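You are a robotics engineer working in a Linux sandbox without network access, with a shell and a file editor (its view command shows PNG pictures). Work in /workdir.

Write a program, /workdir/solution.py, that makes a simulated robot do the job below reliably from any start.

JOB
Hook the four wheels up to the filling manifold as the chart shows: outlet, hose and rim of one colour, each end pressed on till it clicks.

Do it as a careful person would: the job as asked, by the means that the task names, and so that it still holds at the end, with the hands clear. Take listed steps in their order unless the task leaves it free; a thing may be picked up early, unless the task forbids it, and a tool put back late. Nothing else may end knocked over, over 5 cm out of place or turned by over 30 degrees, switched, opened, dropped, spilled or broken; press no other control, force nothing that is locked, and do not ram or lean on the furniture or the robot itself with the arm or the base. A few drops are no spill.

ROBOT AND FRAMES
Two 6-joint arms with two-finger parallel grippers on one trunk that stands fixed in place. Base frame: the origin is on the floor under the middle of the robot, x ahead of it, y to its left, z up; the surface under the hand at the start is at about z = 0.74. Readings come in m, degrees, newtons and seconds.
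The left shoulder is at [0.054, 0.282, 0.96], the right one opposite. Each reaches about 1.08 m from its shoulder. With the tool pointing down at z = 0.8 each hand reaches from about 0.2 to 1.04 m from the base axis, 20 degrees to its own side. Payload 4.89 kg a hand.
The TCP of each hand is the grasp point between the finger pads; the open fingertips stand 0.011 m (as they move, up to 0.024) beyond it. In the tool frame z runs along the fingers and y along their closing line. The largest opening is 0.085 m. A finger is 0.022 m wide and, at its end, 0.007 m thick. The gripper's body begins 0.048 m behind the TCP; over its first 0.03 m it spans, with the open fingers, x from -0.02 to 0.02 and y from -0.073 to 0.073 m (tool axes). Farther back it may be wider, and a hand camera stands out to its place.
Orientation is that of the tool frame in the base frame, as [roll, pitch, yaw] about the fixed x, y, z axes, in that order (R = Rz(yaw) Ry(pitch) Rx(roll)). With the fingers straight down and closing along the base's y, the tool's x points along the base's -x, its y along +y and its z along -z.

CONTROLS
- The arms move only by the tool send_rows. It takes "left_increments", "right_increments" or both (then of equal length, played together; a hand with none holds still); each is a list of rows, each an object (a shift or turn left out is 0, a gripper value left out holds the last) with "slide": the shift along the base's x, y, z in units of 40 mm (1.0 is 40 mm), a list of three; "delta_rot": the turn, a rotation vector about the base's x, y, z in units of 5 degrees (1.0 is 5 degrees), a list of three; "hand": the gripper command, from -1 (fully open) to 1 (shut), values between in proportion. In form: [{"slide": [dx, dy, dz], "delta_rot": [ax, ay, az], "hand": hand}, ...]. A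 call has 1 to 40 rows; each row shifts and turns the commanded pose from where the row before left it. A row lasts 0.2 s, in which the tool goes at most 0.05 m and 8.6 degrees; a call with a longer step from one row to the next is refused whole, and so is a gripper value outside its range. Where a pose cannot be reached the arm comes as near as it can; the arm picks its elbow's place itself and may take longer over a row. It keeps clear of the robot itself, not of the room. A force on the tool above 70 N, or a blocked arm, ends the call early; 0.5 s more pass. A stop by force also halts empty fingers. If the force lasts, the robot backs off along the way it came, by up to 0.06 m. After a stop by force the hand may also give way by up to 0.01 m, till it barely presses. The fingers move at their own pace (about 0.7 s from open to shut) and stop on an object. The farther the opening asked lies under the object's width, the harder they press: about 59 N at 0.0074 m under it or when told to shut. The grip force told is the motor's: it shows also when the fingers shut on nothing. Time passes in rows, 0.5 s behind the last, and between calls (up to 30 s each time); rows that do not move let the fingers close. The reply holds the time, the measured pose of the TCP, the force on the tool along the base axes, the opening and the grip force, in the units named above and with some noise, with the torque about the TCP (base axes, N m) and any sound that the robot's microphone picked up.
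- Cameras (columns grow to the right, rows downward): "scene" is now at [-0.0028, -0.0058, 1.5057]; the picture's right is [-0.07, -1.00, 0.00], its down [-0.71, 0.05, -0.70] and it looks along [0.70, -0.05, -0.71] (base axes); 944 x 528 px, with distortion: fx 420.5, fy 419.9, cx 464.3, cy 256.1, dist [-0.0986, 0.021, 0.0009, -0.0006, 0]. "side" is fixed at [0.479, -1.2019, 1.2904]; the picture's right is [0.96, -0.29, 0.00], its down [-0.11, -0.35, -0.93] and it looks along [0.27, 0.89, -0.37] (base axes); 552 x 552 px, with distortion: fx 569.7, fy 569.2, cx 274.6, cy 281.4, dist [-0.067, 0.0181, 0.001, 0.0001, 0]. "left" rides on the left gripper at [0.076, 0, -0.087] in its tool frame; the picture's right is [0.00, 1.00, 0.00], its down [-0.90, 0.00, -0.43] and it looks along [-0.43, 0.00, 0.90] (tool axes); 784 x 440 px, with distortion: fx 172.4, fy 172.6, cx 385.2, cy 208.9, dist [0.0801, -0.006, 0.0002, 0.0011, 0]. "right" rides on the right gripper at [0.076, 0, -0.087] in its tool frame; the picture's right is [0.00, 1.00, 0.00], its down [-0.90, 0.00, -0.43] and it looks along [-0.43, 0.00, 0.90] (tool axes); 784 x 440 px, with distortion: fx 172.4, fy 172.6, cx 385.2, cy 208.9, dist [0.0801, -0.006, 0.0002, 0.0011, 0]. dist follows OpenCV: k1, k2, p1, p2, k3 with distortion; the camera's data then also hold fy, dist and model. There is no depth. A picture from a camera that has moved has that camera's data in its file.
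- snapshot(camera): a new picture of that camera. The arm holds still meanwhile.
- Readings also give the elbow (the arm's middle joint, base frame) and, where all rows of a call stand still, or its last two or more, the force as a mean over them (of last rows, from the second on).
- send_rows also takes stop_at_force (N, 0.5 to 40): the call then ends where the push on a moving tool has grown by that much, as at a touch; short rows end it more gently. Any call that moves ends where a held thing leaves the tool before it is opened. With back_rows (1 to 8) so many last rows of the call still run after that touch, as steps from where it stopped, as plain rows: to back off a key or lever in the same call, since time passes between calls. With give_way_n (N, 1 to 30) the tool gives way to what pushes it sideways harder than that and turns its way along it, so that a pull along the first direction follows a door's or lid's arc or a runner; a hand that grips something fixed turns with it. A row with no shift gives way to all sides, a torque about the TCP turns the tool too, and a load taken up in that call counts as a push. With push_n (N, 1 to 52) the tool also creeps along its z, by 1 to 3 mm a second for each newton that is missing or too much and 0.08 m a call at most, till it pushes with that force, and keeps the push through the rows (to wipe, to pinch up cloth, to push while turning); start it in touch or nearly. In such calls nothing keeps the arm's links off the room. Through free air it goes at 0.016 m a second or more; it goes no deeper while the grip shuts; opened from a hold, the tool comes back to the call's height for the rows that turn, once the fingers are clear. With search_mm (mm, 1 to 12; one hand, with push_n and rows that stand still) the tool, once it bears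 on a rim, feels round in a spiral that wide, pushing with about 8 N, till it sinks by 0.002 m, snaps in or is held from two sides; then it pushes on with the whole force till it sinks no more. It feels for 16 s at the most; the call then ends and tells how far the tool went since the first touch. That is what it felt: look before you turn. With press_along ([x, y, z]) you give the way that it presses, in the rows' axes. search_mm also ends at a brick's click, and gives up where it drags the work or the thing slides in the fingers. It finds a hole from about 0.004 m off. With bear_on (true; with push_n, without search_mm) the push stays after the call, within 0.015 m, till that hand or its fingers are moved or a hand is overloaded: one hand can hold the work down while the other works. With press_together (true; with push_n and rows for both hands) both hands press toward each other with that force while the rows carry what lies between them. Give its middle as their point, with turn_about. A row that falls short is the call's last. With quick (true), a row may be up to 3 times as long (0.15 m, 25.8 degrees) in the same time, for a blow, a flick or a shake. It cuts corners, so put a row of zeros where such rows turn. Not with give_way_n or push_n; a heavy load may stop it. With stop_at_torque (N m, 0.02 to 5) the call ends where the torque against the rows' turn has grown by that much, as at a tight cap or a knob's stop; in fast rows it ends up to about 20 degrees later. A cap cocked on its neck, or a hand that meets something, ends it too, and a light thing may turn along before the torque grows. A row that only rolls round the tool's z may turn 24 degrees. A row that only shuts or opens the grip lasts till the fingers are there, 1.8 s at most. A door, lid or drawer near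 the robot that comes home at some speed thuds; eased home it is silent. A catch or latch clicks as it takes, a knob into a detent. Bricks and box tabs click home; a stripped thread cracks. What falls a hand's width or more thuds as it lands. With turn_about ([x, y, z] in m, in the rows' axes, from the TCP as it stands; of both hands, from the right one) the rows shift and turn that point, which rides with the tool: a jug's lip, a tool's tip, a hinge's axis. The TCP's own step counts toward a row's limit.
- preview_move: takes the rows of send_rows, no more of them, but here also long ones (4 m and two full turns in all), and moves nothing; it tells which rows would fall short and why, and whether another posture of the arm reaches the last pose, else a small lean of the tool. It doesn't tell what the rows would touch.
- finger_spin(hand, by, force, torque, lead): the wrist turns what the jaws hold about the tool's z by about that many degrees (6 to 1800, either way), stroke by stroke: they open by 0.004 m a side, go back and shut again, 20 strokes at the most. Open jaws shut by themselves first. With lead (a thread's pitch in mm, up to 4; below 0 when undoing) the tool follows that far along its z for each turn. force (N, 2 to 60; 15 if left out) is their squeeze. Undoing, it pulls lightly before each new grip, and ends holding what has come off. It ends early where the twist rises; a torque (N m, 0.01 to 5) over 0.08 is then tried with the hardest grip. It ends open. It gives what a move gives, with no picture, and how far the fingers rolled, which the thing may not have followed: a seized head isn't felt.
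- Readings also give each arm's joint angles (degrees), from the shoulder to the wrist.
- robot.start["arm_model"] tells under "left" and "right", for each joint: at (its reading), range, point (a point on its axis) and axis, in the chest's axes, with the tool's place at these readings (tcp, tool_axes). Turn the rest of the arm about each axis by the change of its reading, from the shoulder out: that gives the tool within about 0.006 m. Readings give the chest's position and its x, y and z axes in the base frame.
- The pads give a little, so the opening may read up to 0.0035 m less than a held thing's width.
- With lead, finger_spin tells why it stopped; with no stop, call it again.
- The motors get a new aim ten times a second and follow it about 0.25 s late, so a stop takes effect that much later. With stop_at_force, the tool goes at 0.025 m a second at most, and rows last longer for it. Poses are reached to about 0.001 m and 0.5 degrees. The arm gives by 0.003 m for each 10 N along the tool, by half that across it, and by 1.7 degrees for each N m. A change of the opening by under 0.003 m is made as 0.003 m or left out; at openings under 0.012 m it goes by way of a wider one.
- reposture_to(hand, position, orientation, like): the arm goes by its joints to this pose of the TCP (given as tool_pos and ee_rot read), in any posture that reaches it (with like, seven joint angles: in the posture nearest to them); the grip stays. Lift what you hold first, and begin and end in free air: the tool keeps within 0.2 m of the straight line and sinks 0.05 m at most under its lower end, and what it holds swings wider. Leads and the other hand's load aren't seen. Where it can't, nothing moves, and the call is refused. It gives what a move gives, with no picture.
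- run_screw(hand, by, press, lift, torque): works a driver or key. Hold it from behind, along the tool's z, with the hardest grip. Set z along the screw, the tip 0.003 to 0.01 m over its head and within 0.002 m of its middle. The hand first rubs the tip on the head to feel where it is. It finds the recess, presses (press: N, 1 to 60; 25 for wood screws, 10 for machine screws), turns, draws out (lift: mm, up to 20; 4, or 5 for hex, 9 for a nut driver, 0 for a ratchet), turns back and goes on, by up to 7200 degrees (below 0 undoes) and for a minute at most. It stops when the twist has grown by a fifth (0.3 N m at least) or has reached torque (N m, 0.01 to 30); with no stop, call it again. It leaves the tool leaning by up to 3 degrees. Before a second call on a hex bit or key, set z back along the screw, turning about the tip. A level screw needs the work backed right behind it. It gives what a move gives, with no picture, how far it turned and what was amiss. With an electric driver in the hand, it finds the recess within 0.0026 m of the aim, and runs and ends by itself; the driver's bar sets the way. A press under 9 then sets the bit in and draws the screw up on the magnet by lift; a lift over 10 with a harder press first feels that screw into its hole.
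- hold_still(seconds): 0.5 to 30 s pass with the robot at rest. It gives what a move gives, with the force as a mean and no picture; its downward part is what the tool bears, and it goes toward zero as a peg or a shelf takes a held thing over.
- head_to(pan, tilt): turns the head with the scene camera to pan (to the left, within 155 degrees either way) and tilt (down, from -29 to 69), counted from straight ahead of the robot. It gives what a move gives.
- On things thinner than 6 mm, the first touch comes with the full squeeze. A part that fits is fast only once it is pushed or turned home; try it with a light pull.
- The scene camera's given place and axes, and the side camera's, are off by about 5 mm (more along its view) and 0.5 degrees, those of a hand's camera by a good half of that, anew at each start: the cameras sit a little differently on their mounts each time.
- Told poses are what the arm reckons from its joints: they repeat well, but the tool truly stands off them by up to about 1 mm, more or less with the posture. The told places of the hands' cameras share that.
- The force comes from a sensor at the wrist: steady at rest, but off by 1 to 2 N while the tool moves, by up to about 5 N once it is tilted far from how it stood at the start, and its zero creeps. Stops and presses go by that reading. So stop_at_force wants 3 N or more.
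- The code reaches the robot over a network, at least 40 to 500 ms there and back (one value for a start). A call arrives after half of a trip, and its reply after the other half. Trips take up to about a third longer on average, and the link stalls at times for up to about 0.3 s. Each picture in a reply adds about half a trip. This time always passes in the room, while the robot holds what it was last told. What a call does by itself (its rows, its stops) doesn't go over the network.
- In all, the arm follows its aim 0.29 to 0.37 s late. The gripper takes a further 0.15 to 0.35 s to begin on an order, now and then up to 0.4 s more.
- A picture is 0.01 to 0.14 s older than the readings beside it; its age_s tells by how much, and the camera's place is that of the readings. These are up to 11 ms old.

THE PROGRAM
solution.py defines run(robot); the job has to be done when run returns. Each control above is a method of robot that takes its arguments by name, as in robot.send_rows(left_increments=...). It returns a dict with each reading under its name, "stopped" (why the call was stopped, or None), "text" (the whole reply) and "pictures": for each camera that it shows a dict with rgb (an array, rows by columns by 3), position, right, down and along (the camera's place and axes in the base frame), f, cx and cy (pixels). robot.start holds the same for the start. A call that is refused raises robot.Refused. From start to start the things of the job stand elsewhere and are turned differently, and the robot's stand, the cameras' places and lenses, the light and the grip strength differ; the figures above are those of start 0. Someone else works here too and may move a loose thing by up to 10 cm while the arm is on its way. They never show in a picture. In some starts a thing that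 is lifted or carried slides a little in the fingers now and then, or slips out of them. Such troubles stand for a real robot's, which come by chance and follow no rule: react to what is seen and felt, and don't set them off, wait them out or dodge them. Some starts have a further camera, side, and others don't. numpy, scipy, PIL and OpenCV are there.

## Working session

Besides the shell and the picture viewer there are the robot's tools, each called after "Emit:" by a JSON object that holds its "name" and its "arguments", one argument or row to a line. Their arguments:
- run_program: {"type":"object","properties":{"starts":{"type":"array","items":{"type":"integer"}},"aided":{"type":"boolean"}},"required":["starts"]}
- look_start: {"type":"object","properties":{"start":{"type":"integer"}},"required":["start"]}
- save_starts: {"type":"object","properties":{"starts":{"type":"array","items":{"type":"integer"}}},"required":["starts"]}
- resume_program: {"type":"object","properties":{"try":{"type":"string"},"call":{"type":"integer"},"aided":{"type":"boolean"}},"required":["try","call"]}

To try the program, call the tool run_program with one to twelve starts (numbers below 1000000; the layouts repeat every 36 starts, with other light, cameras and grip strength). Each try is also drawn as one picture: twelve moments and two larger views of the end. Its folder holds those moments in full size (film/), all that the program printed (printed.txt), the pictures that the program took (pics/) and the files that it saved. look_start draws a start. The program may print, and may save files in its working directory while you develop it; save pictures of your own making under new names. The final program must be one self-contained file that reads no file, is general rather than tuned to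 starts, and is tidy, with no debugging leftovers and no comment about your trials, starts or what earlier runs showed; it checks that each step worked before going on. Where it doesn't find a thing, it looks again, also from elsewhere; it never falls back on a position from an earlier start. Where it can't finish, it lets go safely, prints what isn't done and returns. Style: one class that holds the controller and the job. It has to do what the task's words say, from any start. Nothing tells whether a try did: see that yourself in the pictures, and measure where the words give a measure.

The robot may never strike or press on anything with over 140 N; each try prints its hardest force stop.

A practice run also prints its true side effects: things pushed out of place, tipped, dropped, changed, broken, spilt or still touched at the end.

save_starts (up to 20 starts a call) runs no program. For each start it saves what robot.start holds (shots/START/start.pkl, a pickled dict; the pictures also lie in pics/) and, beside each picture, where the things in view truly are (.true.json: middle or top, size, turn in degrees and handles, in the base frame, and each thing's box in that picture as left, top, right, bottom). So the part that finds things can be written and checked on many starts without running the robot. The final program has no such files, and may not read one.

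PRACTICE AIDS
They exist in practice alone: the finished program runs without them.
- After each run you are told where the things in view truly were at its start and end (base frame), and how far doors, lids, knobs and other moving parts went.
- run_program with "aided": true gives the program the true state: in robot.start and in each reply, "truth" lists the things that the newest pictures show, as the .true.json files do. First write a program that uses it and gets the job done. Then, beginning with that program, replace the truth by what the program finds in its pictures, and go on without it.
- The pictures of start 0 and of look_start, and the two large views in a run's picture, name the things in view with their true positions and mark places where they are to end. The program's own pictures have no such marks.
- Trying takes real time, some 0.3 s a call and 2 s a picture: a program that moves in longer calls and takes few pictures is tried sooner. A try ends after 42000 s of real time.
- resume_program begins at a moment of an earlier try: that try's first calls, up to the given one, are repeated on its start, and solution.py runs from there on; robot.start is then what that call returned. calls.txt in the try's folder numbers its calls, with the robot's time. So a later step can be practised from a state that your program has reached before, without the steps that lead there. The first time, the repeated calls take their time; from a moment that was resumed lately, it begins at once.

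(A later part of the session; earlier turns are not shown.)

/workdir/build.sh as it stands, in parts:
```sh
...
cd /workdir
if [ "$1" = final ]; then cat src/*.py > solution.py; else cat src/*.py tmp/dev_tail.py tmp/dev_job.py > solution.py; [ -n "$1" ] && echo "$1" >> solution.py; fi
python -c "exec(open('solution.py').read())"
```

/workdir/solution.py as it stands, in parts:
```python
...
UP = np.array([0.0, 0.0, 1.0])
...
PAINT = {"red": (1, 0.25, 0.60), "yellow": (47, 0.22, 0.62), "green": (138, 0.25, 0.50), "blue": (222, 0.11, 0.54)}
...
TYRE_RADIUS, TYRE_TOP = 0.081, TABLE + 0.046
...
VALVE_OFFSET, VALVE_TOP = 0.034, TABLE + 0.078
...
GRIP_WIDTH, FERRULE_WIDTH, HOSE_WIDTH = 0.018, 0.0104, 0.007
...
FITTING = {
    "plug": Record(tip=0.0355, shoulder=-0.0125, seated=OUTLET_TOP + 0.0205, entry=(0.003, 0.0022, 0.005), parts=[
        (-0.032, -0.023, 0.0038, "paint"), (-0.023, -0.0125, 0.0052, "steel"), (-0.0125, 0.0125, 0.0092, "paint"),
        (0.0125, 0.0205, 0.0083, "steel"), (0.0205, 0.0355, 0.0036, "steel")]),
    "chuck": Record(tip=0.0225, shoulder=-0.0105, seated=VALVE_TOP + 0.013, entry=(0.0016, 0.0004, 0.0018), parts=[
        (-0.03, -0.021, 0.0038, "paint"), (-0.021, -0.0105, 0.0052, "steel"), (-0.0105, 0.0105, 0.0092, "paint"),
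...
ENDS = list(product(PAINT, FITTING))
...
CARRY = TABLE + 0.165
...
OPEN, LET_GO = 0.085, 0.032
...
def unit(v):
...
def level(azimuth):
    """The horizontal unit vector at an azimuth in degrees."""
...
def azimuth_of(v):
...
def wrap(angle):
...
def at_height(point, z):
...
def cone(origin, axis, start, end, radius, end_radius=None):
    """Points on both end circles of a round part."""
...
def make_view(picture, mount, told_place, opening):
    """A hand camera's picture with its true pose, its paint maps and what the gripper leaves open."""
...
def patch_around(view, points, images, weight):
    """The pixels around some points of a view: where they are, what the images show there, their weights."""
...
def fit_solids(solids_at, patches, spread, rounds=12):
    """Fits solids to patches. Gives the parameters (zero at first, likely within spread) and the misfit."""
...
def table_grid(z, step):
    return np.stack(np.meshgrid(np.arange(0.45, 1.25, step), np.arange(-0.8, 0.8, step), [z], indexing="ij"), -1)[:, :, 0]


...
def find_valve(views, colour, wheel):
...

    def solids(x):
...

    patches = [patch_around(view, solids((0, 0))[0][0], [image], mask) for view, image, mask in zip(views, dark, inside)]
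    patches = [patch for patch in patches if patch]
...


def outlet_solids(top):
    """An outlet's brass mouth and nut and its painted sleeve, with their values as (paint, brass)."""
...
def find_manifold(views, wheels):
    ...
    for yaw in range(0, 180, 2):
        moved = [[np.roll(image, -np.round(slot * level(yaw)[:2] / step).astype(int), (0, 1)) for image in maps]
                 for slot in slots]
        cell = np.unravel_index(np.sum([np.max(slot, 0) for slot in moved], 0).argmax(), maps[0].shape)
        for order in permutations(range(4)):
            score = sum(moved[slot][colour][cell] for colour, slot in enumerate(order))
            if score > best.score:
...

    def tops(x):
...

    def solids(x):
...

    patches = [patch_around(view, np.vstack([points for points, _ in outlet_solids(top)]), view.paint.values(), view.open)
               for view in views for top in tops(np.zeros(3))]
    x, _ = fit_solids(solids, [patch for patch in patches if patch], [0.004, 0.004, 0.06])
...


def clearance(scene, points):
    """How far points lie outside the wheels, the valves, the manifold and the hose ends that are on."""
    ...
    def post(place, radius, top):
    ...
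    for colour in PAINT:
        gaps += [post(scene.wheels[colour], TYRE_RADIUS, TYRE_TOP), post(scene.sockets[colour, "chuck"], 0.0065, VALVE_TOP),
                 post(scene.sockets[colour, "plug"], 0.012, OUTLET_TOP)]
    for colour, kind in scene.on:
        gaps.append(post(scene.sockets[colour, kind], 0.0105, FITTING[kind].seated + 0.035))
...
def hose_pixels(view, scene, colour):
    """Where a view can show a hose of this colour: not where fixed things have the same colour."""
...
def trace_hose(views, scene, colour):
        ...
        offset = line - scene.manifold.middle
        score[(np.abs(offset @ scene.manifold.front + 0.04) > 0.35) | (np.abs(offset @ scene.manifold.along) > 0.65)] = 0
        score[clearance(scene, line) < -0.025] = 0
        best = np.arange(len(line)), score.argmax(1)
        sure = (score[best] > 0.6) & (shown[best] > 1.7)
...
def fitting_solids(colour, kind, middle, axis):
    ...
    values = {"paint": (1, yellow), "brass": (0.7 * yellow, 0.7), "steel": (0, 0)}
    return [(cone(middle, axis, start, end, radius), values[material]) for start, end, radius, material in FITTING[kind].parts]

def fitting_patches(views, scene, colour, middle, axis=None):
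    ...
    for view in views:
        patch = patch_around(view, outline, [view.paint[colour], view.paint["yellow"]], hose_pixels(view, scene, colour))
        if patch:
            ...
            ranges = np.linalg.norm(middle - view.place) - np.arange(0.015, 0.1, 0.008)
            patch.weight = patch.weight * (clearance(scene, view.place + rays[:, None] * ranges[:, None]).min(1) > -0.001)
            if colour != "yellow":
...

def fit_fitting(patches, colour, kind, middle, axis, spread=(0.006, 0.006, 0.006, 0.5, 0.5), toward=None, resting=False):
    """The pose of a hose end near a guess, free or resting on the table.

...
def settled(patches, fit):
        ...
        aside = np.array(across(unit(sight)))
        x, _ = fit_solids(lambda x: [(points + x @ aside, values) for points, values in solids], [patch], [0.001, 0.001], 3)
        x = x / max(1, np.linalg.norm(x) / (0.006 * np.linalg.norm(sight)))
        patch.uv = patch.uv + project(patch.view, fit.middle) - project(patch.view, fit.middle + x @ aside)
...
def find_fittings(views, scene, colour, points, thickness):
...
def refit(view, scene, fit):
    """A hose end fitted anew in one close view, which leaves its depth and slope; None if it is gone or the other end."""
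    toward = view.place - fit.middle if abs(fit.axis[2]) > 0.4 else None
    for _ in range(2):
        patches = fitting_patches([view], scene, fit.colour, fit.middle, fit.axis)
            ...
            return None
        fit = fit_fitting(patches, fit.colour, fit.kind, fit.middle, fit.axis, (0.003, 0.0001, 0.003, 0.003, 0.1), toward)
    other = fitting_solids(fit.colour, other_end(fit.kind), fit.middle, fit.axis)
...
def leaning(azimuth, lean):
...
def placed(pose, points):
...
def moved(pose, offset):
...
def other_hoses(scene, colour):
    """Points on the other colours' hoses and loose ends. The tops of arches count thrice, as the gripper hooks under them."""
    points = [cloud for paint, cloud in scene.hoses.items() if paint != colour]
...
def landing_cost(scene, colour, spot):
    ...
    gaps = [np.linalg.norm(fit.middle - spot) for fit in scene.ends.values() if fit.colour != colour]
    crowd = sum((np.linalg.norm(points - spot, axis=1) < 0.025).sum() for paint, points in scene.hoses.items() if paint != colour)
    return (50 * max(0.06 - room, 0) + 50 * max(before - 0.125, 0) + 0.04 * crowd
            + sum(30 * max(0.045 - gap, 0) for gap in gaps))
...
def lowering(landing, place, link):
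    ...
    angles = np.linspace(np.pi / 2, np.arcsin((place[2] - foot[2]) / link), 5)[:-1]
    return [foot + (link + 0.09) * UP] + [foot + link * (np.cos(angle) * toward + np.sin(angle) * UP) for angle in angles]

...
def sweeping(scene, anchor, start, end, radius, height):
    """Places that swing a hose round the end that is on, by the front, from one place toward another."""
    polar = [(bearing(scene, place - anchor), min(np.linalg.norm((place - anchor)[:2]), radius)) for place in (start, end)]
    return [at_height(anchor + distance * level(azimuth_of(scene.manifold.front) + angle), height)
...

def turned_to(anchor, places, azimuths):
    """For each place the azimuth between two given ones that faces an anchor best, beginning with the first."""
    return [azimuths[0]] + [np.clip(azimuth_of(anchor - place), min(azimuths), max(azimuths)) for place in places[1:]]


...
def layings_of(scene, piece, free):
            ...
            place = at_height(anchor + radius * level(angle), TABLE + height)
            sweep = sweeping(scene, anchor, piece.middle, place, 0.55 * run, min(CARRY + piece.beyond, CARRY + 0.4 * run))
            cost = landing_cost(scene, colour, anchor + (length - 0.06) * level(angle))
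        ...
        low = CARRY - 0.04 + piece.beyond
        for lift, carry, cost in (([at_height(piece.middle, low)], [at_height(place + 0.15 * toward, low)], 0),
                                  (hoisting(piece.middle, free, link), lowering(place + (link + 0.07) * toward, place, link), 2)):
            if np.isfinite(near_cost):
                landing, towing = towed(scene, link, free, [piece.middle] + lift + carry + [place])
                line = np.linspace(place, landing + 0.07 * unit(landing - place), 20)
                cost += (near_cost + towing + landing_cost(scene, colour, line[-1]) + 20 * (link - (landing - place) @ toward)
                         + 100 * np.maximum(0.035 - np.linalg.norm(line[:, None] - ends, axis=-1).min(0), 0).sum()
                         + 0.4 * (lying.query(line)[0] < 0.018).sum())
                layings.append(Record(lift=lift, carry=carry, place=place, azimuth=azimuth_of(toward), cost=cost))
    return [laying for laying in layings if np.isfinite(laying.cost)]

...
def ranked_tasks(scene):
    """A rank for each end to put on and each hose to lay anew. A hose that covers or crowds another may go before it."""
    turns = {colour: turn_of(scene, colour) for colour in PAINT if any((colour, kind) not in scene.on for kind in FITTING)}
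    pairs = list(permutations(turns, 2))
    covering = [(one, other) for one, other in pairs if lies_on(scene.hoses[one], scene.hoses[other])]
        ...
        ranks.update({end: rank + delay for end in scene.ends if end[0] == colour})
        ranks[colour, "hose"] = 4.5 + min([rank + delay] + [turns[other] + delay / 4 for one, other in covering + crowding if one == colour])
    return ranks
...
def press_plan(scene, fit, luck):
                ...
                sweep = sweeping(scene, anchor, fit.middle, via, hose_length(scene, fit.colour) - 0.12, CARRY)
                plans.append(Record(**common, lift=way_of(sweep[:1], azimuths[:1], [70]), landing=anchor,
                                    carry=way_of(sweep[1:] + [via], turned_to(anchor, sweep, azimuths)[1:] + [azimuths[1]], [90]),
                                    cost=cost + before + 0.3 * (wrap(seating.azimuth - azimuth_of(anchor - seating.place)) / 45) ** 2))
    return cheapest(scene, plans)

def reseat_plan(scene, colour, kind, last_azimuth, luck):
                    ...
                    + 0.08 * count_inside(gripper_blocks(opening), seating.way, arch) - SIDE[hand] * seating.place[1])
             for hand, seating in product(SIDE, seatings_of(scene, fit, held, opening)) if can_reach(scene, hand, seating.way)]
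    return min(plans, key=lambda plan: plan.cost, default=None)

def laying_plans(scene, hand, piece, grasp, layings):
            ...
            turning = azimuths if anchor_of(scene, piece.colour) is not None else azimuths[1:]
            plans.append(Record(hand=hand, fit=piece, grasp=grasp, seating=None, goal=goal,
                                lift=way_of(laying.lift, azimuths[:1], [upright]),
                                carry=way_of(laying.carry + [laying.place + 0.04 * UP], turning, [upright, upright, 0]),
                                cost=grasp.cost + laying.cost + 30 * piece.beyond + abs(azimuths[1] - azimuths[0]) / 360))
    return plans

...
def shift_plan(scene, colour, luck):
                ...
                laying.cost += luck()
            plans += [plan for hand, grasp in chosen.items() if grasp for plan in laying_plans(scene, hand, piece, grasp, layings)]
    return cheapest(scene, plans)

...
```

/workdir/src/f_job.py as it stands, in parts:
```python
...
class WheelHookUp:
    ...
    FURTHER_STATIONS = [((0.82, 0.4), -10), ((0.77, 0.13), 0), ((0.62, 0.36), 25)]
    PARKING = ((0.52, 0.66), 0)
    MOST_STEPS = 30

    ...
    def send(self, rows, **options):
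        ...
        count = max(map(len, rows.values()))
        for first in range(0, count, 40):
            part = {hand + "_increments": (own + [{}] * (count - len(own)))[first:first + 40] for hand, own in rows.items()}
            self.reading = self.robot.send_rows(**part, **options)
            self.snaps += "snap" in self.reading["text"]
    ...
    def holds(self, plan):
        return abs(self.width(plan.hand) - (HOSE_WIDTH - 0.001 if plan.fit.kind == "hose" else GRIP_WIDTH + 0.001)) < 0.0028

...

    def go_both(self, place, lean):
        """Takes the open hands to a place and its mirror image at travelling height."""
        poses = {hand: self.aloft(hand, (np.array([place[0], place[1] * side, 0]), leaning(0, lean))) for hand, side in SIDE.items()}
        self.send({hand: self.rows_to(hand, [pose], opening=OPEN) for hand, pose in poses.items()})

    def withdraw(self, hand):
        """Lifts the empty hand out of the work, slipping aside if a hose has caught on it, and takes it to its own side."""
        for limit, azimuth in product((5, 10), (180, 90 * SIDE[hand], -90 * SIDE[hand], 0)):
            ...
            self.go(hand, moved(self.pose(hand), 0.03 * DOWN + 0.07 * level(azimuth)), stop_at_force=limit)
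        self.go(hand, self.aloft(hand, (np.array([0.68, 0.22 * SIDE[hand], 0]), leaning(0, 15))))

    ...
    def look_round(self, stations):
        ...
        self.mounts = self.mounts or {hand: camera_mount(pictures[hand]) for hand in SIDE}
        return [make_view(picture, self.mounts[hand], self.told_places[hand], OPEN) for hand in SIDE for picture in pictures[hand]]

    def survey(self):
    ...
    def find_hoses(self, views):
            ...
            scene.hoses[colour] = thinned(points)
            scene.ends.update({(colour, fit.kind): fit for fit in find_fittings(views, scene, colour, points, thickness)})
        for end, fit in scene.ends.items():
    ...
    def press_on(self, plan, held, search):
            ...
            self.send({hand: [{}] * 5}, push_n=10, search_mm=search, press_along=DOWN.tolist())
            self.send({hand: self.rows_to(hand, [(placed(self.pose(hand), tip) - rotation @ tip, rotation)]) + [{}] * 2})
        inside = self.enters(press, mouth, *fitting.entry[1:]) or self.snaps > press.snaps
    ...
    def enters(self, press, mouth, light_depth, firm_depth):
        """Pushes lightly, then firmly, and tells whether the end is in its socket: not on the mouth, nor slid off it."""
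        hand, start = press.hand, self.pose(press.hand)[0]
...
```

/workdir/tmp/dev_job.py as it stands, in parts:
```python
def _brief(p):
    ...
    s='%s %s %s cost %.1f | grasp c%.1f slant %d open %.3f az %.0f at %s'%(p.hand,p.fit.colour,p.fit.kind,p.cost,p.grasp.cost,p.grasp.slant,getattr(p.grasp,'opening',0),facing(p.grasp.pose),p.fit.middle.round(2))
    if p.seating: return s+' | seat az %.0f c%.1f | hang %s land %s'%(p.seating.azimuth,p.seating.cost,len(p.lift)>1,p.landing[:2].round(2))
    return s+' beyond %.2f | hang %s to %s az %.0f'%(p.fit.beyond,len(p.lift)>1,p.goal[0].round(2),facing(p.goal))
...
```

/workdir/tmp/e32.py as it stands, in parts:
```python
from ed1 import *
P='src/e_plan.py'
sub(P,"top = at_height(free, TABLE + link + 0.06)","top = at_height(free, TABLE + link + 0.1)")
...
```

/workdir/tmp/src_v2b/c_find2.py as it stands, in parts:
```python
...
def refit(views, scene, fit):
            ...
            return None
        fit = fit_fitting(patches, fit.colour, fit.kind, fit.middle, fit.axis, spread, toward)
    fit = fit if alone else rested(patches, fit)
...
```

```bash
cd /workdir && cat > tmp/e33.py <<'EOF'
from ed1 import *
A,B,C,D,E,P,F=['src/%s.py'%n for n in 'a_head b_vision c_find c_find2 d_arm e_plan f_job'.split()]
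sub(C,'''    return np.stack(np.meshgrid(np.arange(0.45, 1.25, step), np.arange(-0.8, 0.8, step), [z], indexing="ij"), -1)[:, :, 0]''',
'''    x, y = np.meshgrid(np.arange(0.45, 1.25, step), np.arange(-0.8, 0.8, step), indexing="ij")
    return np.stack([x, y, np.full_like(x, z)], -1)''')
sub(C,'''    patches = [patch_around(view, solids((0, 0))[0][0], [image], mask) for view, image, mask in zip(views, dark, inside)]''',
'''    stem = solids((0, 0))[0][0]
    patches = [patch_around(view, stem, [image], mask) for view, image, mask in zip(views, dark, inside)]''')
sub(C,'''    patches = [patch_around(view, np.vstack([points for points, _ in outlet_solids(top)]), view.paint.values(), view.open)
               for view in views for top in tops(np.zeros(3))]''',
'''    outlines = [np.vstack([points for points, _ in outlet_solids(top)]) for top in tops(np.zeros(3))]
    patches = [patch_around(view, outline, view.paint.values(), view.open) for view in views for outline in outlines]''')
sub(C,'''        moved = [[np.roll(image, -np.round(slot * level(yaw)[:2] / step).astype(int), (0, 1)) for image in maps]
                 for slot in slots]
        cell = np.unravel_index(np.sum([np.max(slot, 0) for slot in moved], 0).argmax(), maps[0].shape)''',
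'''        shifted = [[np.roll(image, -np.round(slot * level(yaw)[:2] / step).astype(int), (0, 1)) for image in maps]
                   for slot in slots]
        cell = np.unravel_index(np.sum([np.max(slot, 0) for slot in shifted], 0).argmax(), maps[0].shape)''')
sub(C,"score = sum(moved[slot][colour][cell]","score = sum(shifted[slot][colour][cell]")
sub(D,'''        gaps += [post(scene.wheels[colour], TYRE_RADIUS, TYRE_TOP), post(scene.sockets[colour, "chuck"], 0.0065, VALVE_TOP),
''','''        gaps += [post(scene.wheels[colour], TYRE_RADIUS, TYRE_TOP),
                 post(scene.sockets[colour, "chuck"], 0.0065, VALVE_TOP),
''')
sub(D,'''        score[(np.abs(offset @ scene.manifold.front + 0.04) > 0.35) | (np.abs(offset @ scene.manifold.along) > 0.65)] = 0
        score[clearance(scene, line) < -0.025] = 0
''','''        score[np.abs(offset @ scene.manifold.front + 0.04) > 0.35] = 0
        score[(np.abs(offset @ scene.manifold.along) > 0.65) | (clearance(scene, line) < -0.025)] = 0
''')
sub(D,'''    return [(cone(middle, axis, start, end, radius), values[material]) for start, end, radius, material in FITTING[kind].parts]''',
'''    return [(cone(middle, axis, *sizes), values[material]) for *sizes, material in FITTING[kind].parts]''')
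sub(D,'''        patch = patch_around(view, outline, [view.paint[colour], view.paint["yellow"]], hose_pixels(view, scene, colour))''',
'''        paints = [view.paint[colour], view.paint["yellow"]]
        patch = patch_around(view, outline, paints, hose_pixels(view, scene, colour))''')
sub(D,'''            patch.weight = patch.weight * (clearance(scene, view.place + rays[:, None] * ranges[:, None]).min(1) > -0.001)''',
'''            in_sight = clearance(scene, view.place + rays[:, None] * ranges[:, None]).min(1) > -0.001
            patch.weight = patch.weight * in_sight''')
sub(D,'''def fit_fitting(patches, colour, kind, middle, axis, spread=(0.006, 0.006, 0.006, 0.5, 0.5), toward=None, resting=False):''',
'''def fit_fitting(patches, colour, kind, middle, axis, spread=(0.006, 0.006, 0.006, 0.5, 0.5),
                toward=None, resting=False):''')
sub(D,'''        x, _ = fit_solids(lambda x: [(points + x @ aside, values) for points, values in solids], [patch], [0.001, 0.001], 3)''',
'''        x, _ = fit_solids(lambda x: [(points + x @ aside, values) for points, values in solids],
                          [patch], [0.001, 0.001], rounds=3)''')
sub(D,'''"""A hose end fitted anew in one close view, which leaves its depth and slope; None if it is gone or the other end."""
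    toward = view.place - fit.middle if abs(fit.axis[2]) > 0.4 else None
''','''"""A hose end fitted anew in one close view, keeping its depth and slope; None if it is gone or the other end."""
    toward = view.place - fit.middle if abs(fit.axis[2]) > 0.4 else None
    spread = (0.003, 0.0001, 0.003, 0.003, 0.1)
''')
sub(D,"fit.middle, fit.axis, (0.003, 0.0001, 0.003, 0.003, 0.1), toward)","fit.middle, fit.axis, spread, toward)")
sub(P,'''"""Points on the other colours' hoses and loose ends. The tops of arches count thrice, as the gripper hooks under them."""''',
'''"""Points on the other hoses and their loose ends. The tops of arches count thrice: they can hook the gripper."""''')
sub(P,'''    crowd = sum((np.linalg.norm(points - spot, axis=1) < 0.025).sum() for paint, points in scene.hoses.items() if paint != colour)''',
'''    crowd = sum((np.linalg.norm(points - spot, axis=1) < 0.025).sum()
                for paint, points in scene.hoses.items() if paint != colour)''')
sub(P,'''    return [foot + (link + 0.09) * UP] + [foot + link * (np.cos(angle) * toward + np.sin(angle) * UP) for angle in angles]''',
'''    arc = [foot + link * (np.cos(angle) * toward + np.sin(angle) * UP) for angle in angles]
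    return [foot + (link + 0.09) * UP] + arc''')
sub(P,'''    polar = [(bearing(scene, place - anchor), min(np.linalg.norm((place - anchor)[:2]), radius)) for place in (start, end)]''',
'''    polar = [(bearing(scene, offset), min(np.hypot(*offset[:2]), radius)) for offset in (start - anchor, end - anchor)]''')
sub(P,'''            sweep = sweeping(scene, anchor, piece.middle, place, 0.55 * run, min(CARRY + piece.beyond, CARRY + 0.4 * run))''',
'''            sweep = sweeping(scene, anchor, piece.middle, place, 0.55 * run, CARRY + min(piece.beyond, 0.4 * run))''')
sub(P,'''        for lift, carry, cost in (([at_height(piece.middle, low)], [at_height(place + 0.15 * toward, low)], 0),
                                  (hoisting(piece.middle, free, link), lowering(place + (link + 0.07) * toward, place, link), 2)):
            if np.isfinite(near_cost):
                landing, towing = towed(scene, link, free, [piece.middle] + lift + carry + [place])
                line = np.linspace(place, landing + 0.07 * unit(landing - place), 20)
                cost += (near_cost + towing + landing_cost(scene, colour, line[-1]) + 20 * (link - (landing - place) @ toward)
                         + 100 * np.maximum(0.035 - np.linalg.norm(line[:, None] - ends, axis=-1).min(0), 0).sum()
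                         + 0.4 * (lying.query(line)[0] < 0.018).sum())
                layings.append(Record(lift=lift, carry=carry, place=place, azimuth=azimuth_of(toward), cost=cost))
''','''        dragged = [at_height(piece.middle, low)], [at_height(place + 0.15 * toward, low)], 0
        hung = hoisting(piece.middle, free, link), lowering(place + (link + 0.07) * toward, place, link), 2
        for lift, carry, cost in (dragged, hung) if np.isfinite(near_cost) else ():
            landing, towing = towed(scene, link, free, [piece.middle] + lift + carry + [place])
            line = np.linspace(place, landing + 0.07 * unit(landing - place), 20)
            cost += (near_cost + towing + landing_cost(scene, colour, line[-1])
                     + 20 * (link - (landing - place) @ toward) + 0.4 * (lying.query(line)[0] < 0.018).sum()
                     + 100 * np.maximum(0.035 - np.linalg.norm(line[:, None] - ends, axis=-1).min(0), 0).sum())
            layings.append(Record(lift=lift, carry=carry, place=place, azimuth=azimuth_of(toward), cost=cost))
''')
sub(P,'''    """A rank for each end to put on and each hose to lay anew. A hose that covers or crowds another may go before it."""
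    turns = {colour: turn_of(scene, colour) for colour in PAINT if any((colour, kind) not in scene.on for kind in FITTING)}
''','''    """A rank for each end to put on and each hose to lay anew. A hose that covers or crowds another may go first."""
    turns = {colour: turn_of(scene, colour) for colour, kind in ENDS if (colour, kind) not in scene.on}
''')
sub(P,'''        ranks[colour, "hose"] = 4.5 + min([rank + delay] + [turns[other] + delay / 4 for one, other in covering + crowding if one == colour])''',
'''        hindered = [turns[other] + delay / 4 for one, other in covering + crowding if one == colour]
        ranks[colour, "hose"] = 4.5 + min([rank + delay] + hindered)''')
sub(P,'''                plans.append(Record(**common, lift=way_of(sweep[:1], azimuths[:1], [70]), landing=anchor,
                                    carry=way_of(sweep[1:] + [via], turned_to(anchor, sweep, azimuths)[1:] + [azimuths[1]], [90]),
                                    cost=cost + before + 0.3 * (wrap(seating.azimuth - azimuth_of(anchor - seating.place)) / 45) ** 2))
''','''                turning = turned_to(anchor, sweep[1:], azimuths) + [seating.azimuth]
                bend = wrap(seating.azimuth - azimuth_of(anchor - seating.place))
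                plans.append(Record(**common, lift=way_of(sweep[:1], azimuths[:1], [70]), landing=anchor,
                                    carry=way_of(sweep[1:] + [via], turning, [90]),
                                    cost=cost + before + 0.3 * (bend / 45) ** 2))
''')
subdef(P,'turned_to','''def turned_to(anchor, places, azimuths):
    """For each place the azimuth between two given ones that faces an anchor best."""
    return [np.clip(azimuth_of(anchor - place), min(azimuths), max(azimuths)) for place in places]
''','')
sub(P,'''             for hand, seating in product(SIDE, seatings_of(scene, fit, held, opening)) if can_reach(scene, hand, seating.way)]''',
'''             for hand, seating in product(SIDE, seatings_of(scene, fit, held, opening))
             if can_reach(scene, hand, seating.way)]''')
sub(P,'''            plans.append(Record(hand=hand, fit=piece, grasp=grasp, seating=None, goal=goal,
                                lift=way_of(laying.lift, azimuths[:1], [upright]),
                                carry=way_of(laying.carry + [laying.place + 0.04 * UP], turning, [upright, upright, 0]),
                                cost=grasp.cost + laying.cost + 30 * piece.beyond + abs(azimuths[1] - azimuths[0]) / 360))
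''','''            cost = grasp.cost + laying.cost + 30 * piece.beyond + abs(azimuths[1] - azimuths[0]) / 360
            plans.append(Record(hand=hand, fit=piece, grasp=grasp, goal=goal, cost=cost,
                                lift=way_of(laying.lift, azimuths[:1], [upright]),
                                carry=way_of(laying.carry + [laying.place + 0.04 * UP], turning, [upright, upright, 0])))
''')
sub(P,'''            plans += [plan for hand, grasp in chosen.items() if grasp for plan in laying_plans(scene, hand, piece, grasp, layings)]''',
'''            plans += [plan for hand, grasp in chosen.items() if grasp
                      for plan in laying_plans(scene, hand, piece, grasp, layings)]''')
sub(F,'''        for first in range(0, count, 40):
            part = {hand + "_increments": (own + [{}] * (count - len(own)))[first:first + 40] for hand, own in rows.items()}
''','''        padded = {hand + "_increments": own + [{}] * (count - len(own)) for hand, own in rows.items()}
        for first in range(0, count, 40):
            part = {name: own[first:first + 40] for name, own in padded.items()}
''')
sub(F,'''        return abs(self.width(plan.hand) - (HOSE_WIDTH - 0.001 if plan.fit.kind == "hose" else GRIP_WIDTH + 0.001)) < 0.0028''',
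'''        expected = HOSE_WIDTH - 0.001 if plan.fit.kind == "hose" else GRIP_WIDTH + 0.001
        return abs(self.width(plan.hand) - expected) < 0.0028''')
sub(F,'''        poses = {hand: self.aloft(hand, (np.array([place[0], place[1] * side, 0]), leaning(0, lean))) for hand, side in SIDE.items()}
        self.send({hand: self.rows_to(hand, [pose], opening=OPEN) for hand, pose in poses.items()})''',
'''        self.send({hand: self.rows_to(hand, [self.station(hand, place, lean)], opening=OPEN) for hand in SIDE})''')
sub(F,'''    def go_both(self, place, lean):
        """Takes the open hands to a place and its mirror image at travelling height."""''','''    def station(self, hand, place, lean):
        """The pose at travelling height over a place, mirrored for the right hand."""
        return self.aloft(hand, (np.array([place[0], place[1] * SIDE[hand], 0]), leaning(0, lean)))

    def go_both(self, place, lean):''')
sub(F,'''"""Lifts the empty hand out of the work, slipping aside if a hose has caught on it, and takes it to its own side."""''',
'''"""Lifts the empty hand out of the work, slipping aside if a hose catches it, and takes it to its own side."""''')
sub(F,"self.go(hand, self.aloft(hand, (np.array([0.68, 0.22 * SIDE[hand], 0]), leaning(0, 15))))","self.go(hand, self.station(hand, *self.RESTING))")
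sub(F,"    PARKING = ((0.52, 0.66), 0)\n","    RESTING, PARKING = ((0.68, 0.22), 15), ((0.52, 0.66), 0)\n")
sub(F,'''        return [make_view(picture, self.mounts[hand], self.told_places[hand], OPEN) for hand in SIDE for picture in pictures[hand]]''',
'''        return [make_view(picture, self.mounts[hand], self.told_places[hand], OPEN)
                for hand in SIDE for picture in pictures[hand]]''')
sub(F,'''            scene.ends.update({(colour, fit.kind): fit for fit in find_fittings(views, scene, colour, points, thickness)})''',
'''            for fit in find_fittings(views, scene, colour, points, thickness):
                scene.ends[colour, fit.kind] = fit''')
sub(F,'''            self.send({hand: self.rows_to(hand, [(placed(self.pose(hand), tip) - rotation @ tip, rotation)]) + [{}] * 2})''',
'''            upright = placed(self.pose(hand), tip) - rotation @ tip, rotation
            self.send({hand: self.rows_to(hand, [upright]) + [{}] * 2})''')
sub(F,'''"""Pushes lightly, then firmly, and tells whether the end is in its socket: not on the mouth, nor slid off it."""''',
'''"""Pushes lightly, then firmly, and tells whether the end is in its socket, not on its mouth or beside it."""''')
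import glob
for f in sorted(glob.glob('src/*.py')):
    s=open(f).read().strip('\n')
    open(f,'w').write(('' if 'a_head' in f else '\n\n')+s+'\n')
EOF
PYTHONPATH=tmp python3 tmp/e33.py && sed -i 's/if p.seating: return/if getattr(p,"seating",None): return/' tmp/dev_job.py && ./build.sh final && awk 'length>120 {print NR": "$0}' solution.py; grep -n "seating" src/f_job.py | cut -c1-140; python3 tmp/rp.py 024_start96:7 024_start84:10 026_start50:11
```

```text
1245:                                 carry=way_of(laying.carry + [laying.place + 0.04 * UP], turning, [upright, upright, 0])))
240:        azimuth, views = plan.seating.azimuth, []
267:        position, rotation = holding(held, seated_middle(self.scene, *end), plan.seating.azimuth)
282:            self.pressed[end] = Record(azimuth=plan.seating.azimuth, snapped=self.snaps > press.snaps)
318:        hand, back = plan.hand, -level(plan.seating.azimuth)
392:        hand, end, seated = plan.hand, (plan.fit.colour, plan.fit.kind), plan.seating.way[0]
394:        before = moved(pose, 0.01 * UP - APPROACH * level(plan.seating.azimuth))
395:        state.azimuth = plan.seating.azimuth
024_start96:7 [('red', 'chuck'), ('red', 'plug'), ('yellow', 'plug')] 
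    STEP 7 left yellow chuck cost 3.7 | grasp c0.0 slant 45 open 0.036 az 1 at [0.71 0.21 0.76] | seat az -100 c0.0 | hang False land [0.8  0.03] 
    NEW    right yellow chuck cost 4.1 | grasp c0.5 slant 55 open 0.036 az 8 at [0.71 0.21 0.76] | seat az 90 c0.0 | hang False land [0.8  0.03] 1.1s
      touches {'red': np.int64(15), 'green': np.int64(0), 'blue': np.int64(0)}
024_start84:10 [('red', 'chuck'), ('red', 'plug'), ('yellow', 'plug')] 
    STEP 10 left yellow chuck cost 5.3 | grasp c0.9 slant 55 open 0.036 az -52 at [0.69 0.27 0.75] | seat az -90 c0.0 | hang False land [0.8  0.03] 
    NEW    right yellow chuck cost 11.4 | grasp c2.7 slant 45 open 0.027 az -51 at [0.69 0.27 0.75] | seat az 70 c0.0 | hang False land [0.8  0.03] 1.0s
      touches {'red': np.int64(34), 'green': np.int64(0), 'blue': np.int64(0)}
026_start50:11 [('green', 'chuck'), ('green', 'plug'), ('red', 'chuck'), ('red', 'plug'), ('yellow', 'chuck'), ('yellow', 'plug')] 
    STEP 11 left blue hose cost 2.5 | grasp c0.7 slant 90 open 0.036 az -86 at [ 0.79 -0.05  0.74] beyond 0.06 | hang False to [0.76 0.58 0.78] az -90 
    NEW    right blue hose cost 3.7 | grasp c1.8 slant 90 open 0.027 az 90 at [ 0.78 -0.25  0.74] beyond 0.06 | hang False to [ 0.78 -0.39  0.78] az 90 2.7s
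      touches {'red': np.int64(0), 'green': np.int64(0), 'yellow': np.int64(0)}
```

```bash
cd /workdir && cat > tmp/e34.py <<'EOF'
from ed1 import *
P='src/e_plan.py'
sub(P,'''            cost = grasp.cost + laying.cost + 30 * piece.beyond + abs(azimuths[1] - azimuths[0]) / 360
''','''            carry = way_of(laying.carry + [laying.place + 0.04 * UP], turning, [upright, upright, 0])
            cost = grasp.cost + laying.cost + 30 * piece.beyond + abs(azimuths[1] - azimuths[0]) / 360
''')
sub(P,'''                                lift=way_of(laying.lift, azimuths[:1], [upright]),
                                carry=way_of(laying.carry + [laying.place + 0.04 * UP], turning, [upright, upright, 0])))
''','''                                lift=way_of(laying.lift, azimuths[:1], [upright]), carry=carry))
''')
EOF
PYTHONPATH=tmp python3 tmp/e34.py && ./build.sh && cp solution.py tmp/solution_029.py && cp -r src tmp/src_v7
```

```text
(no output)
```

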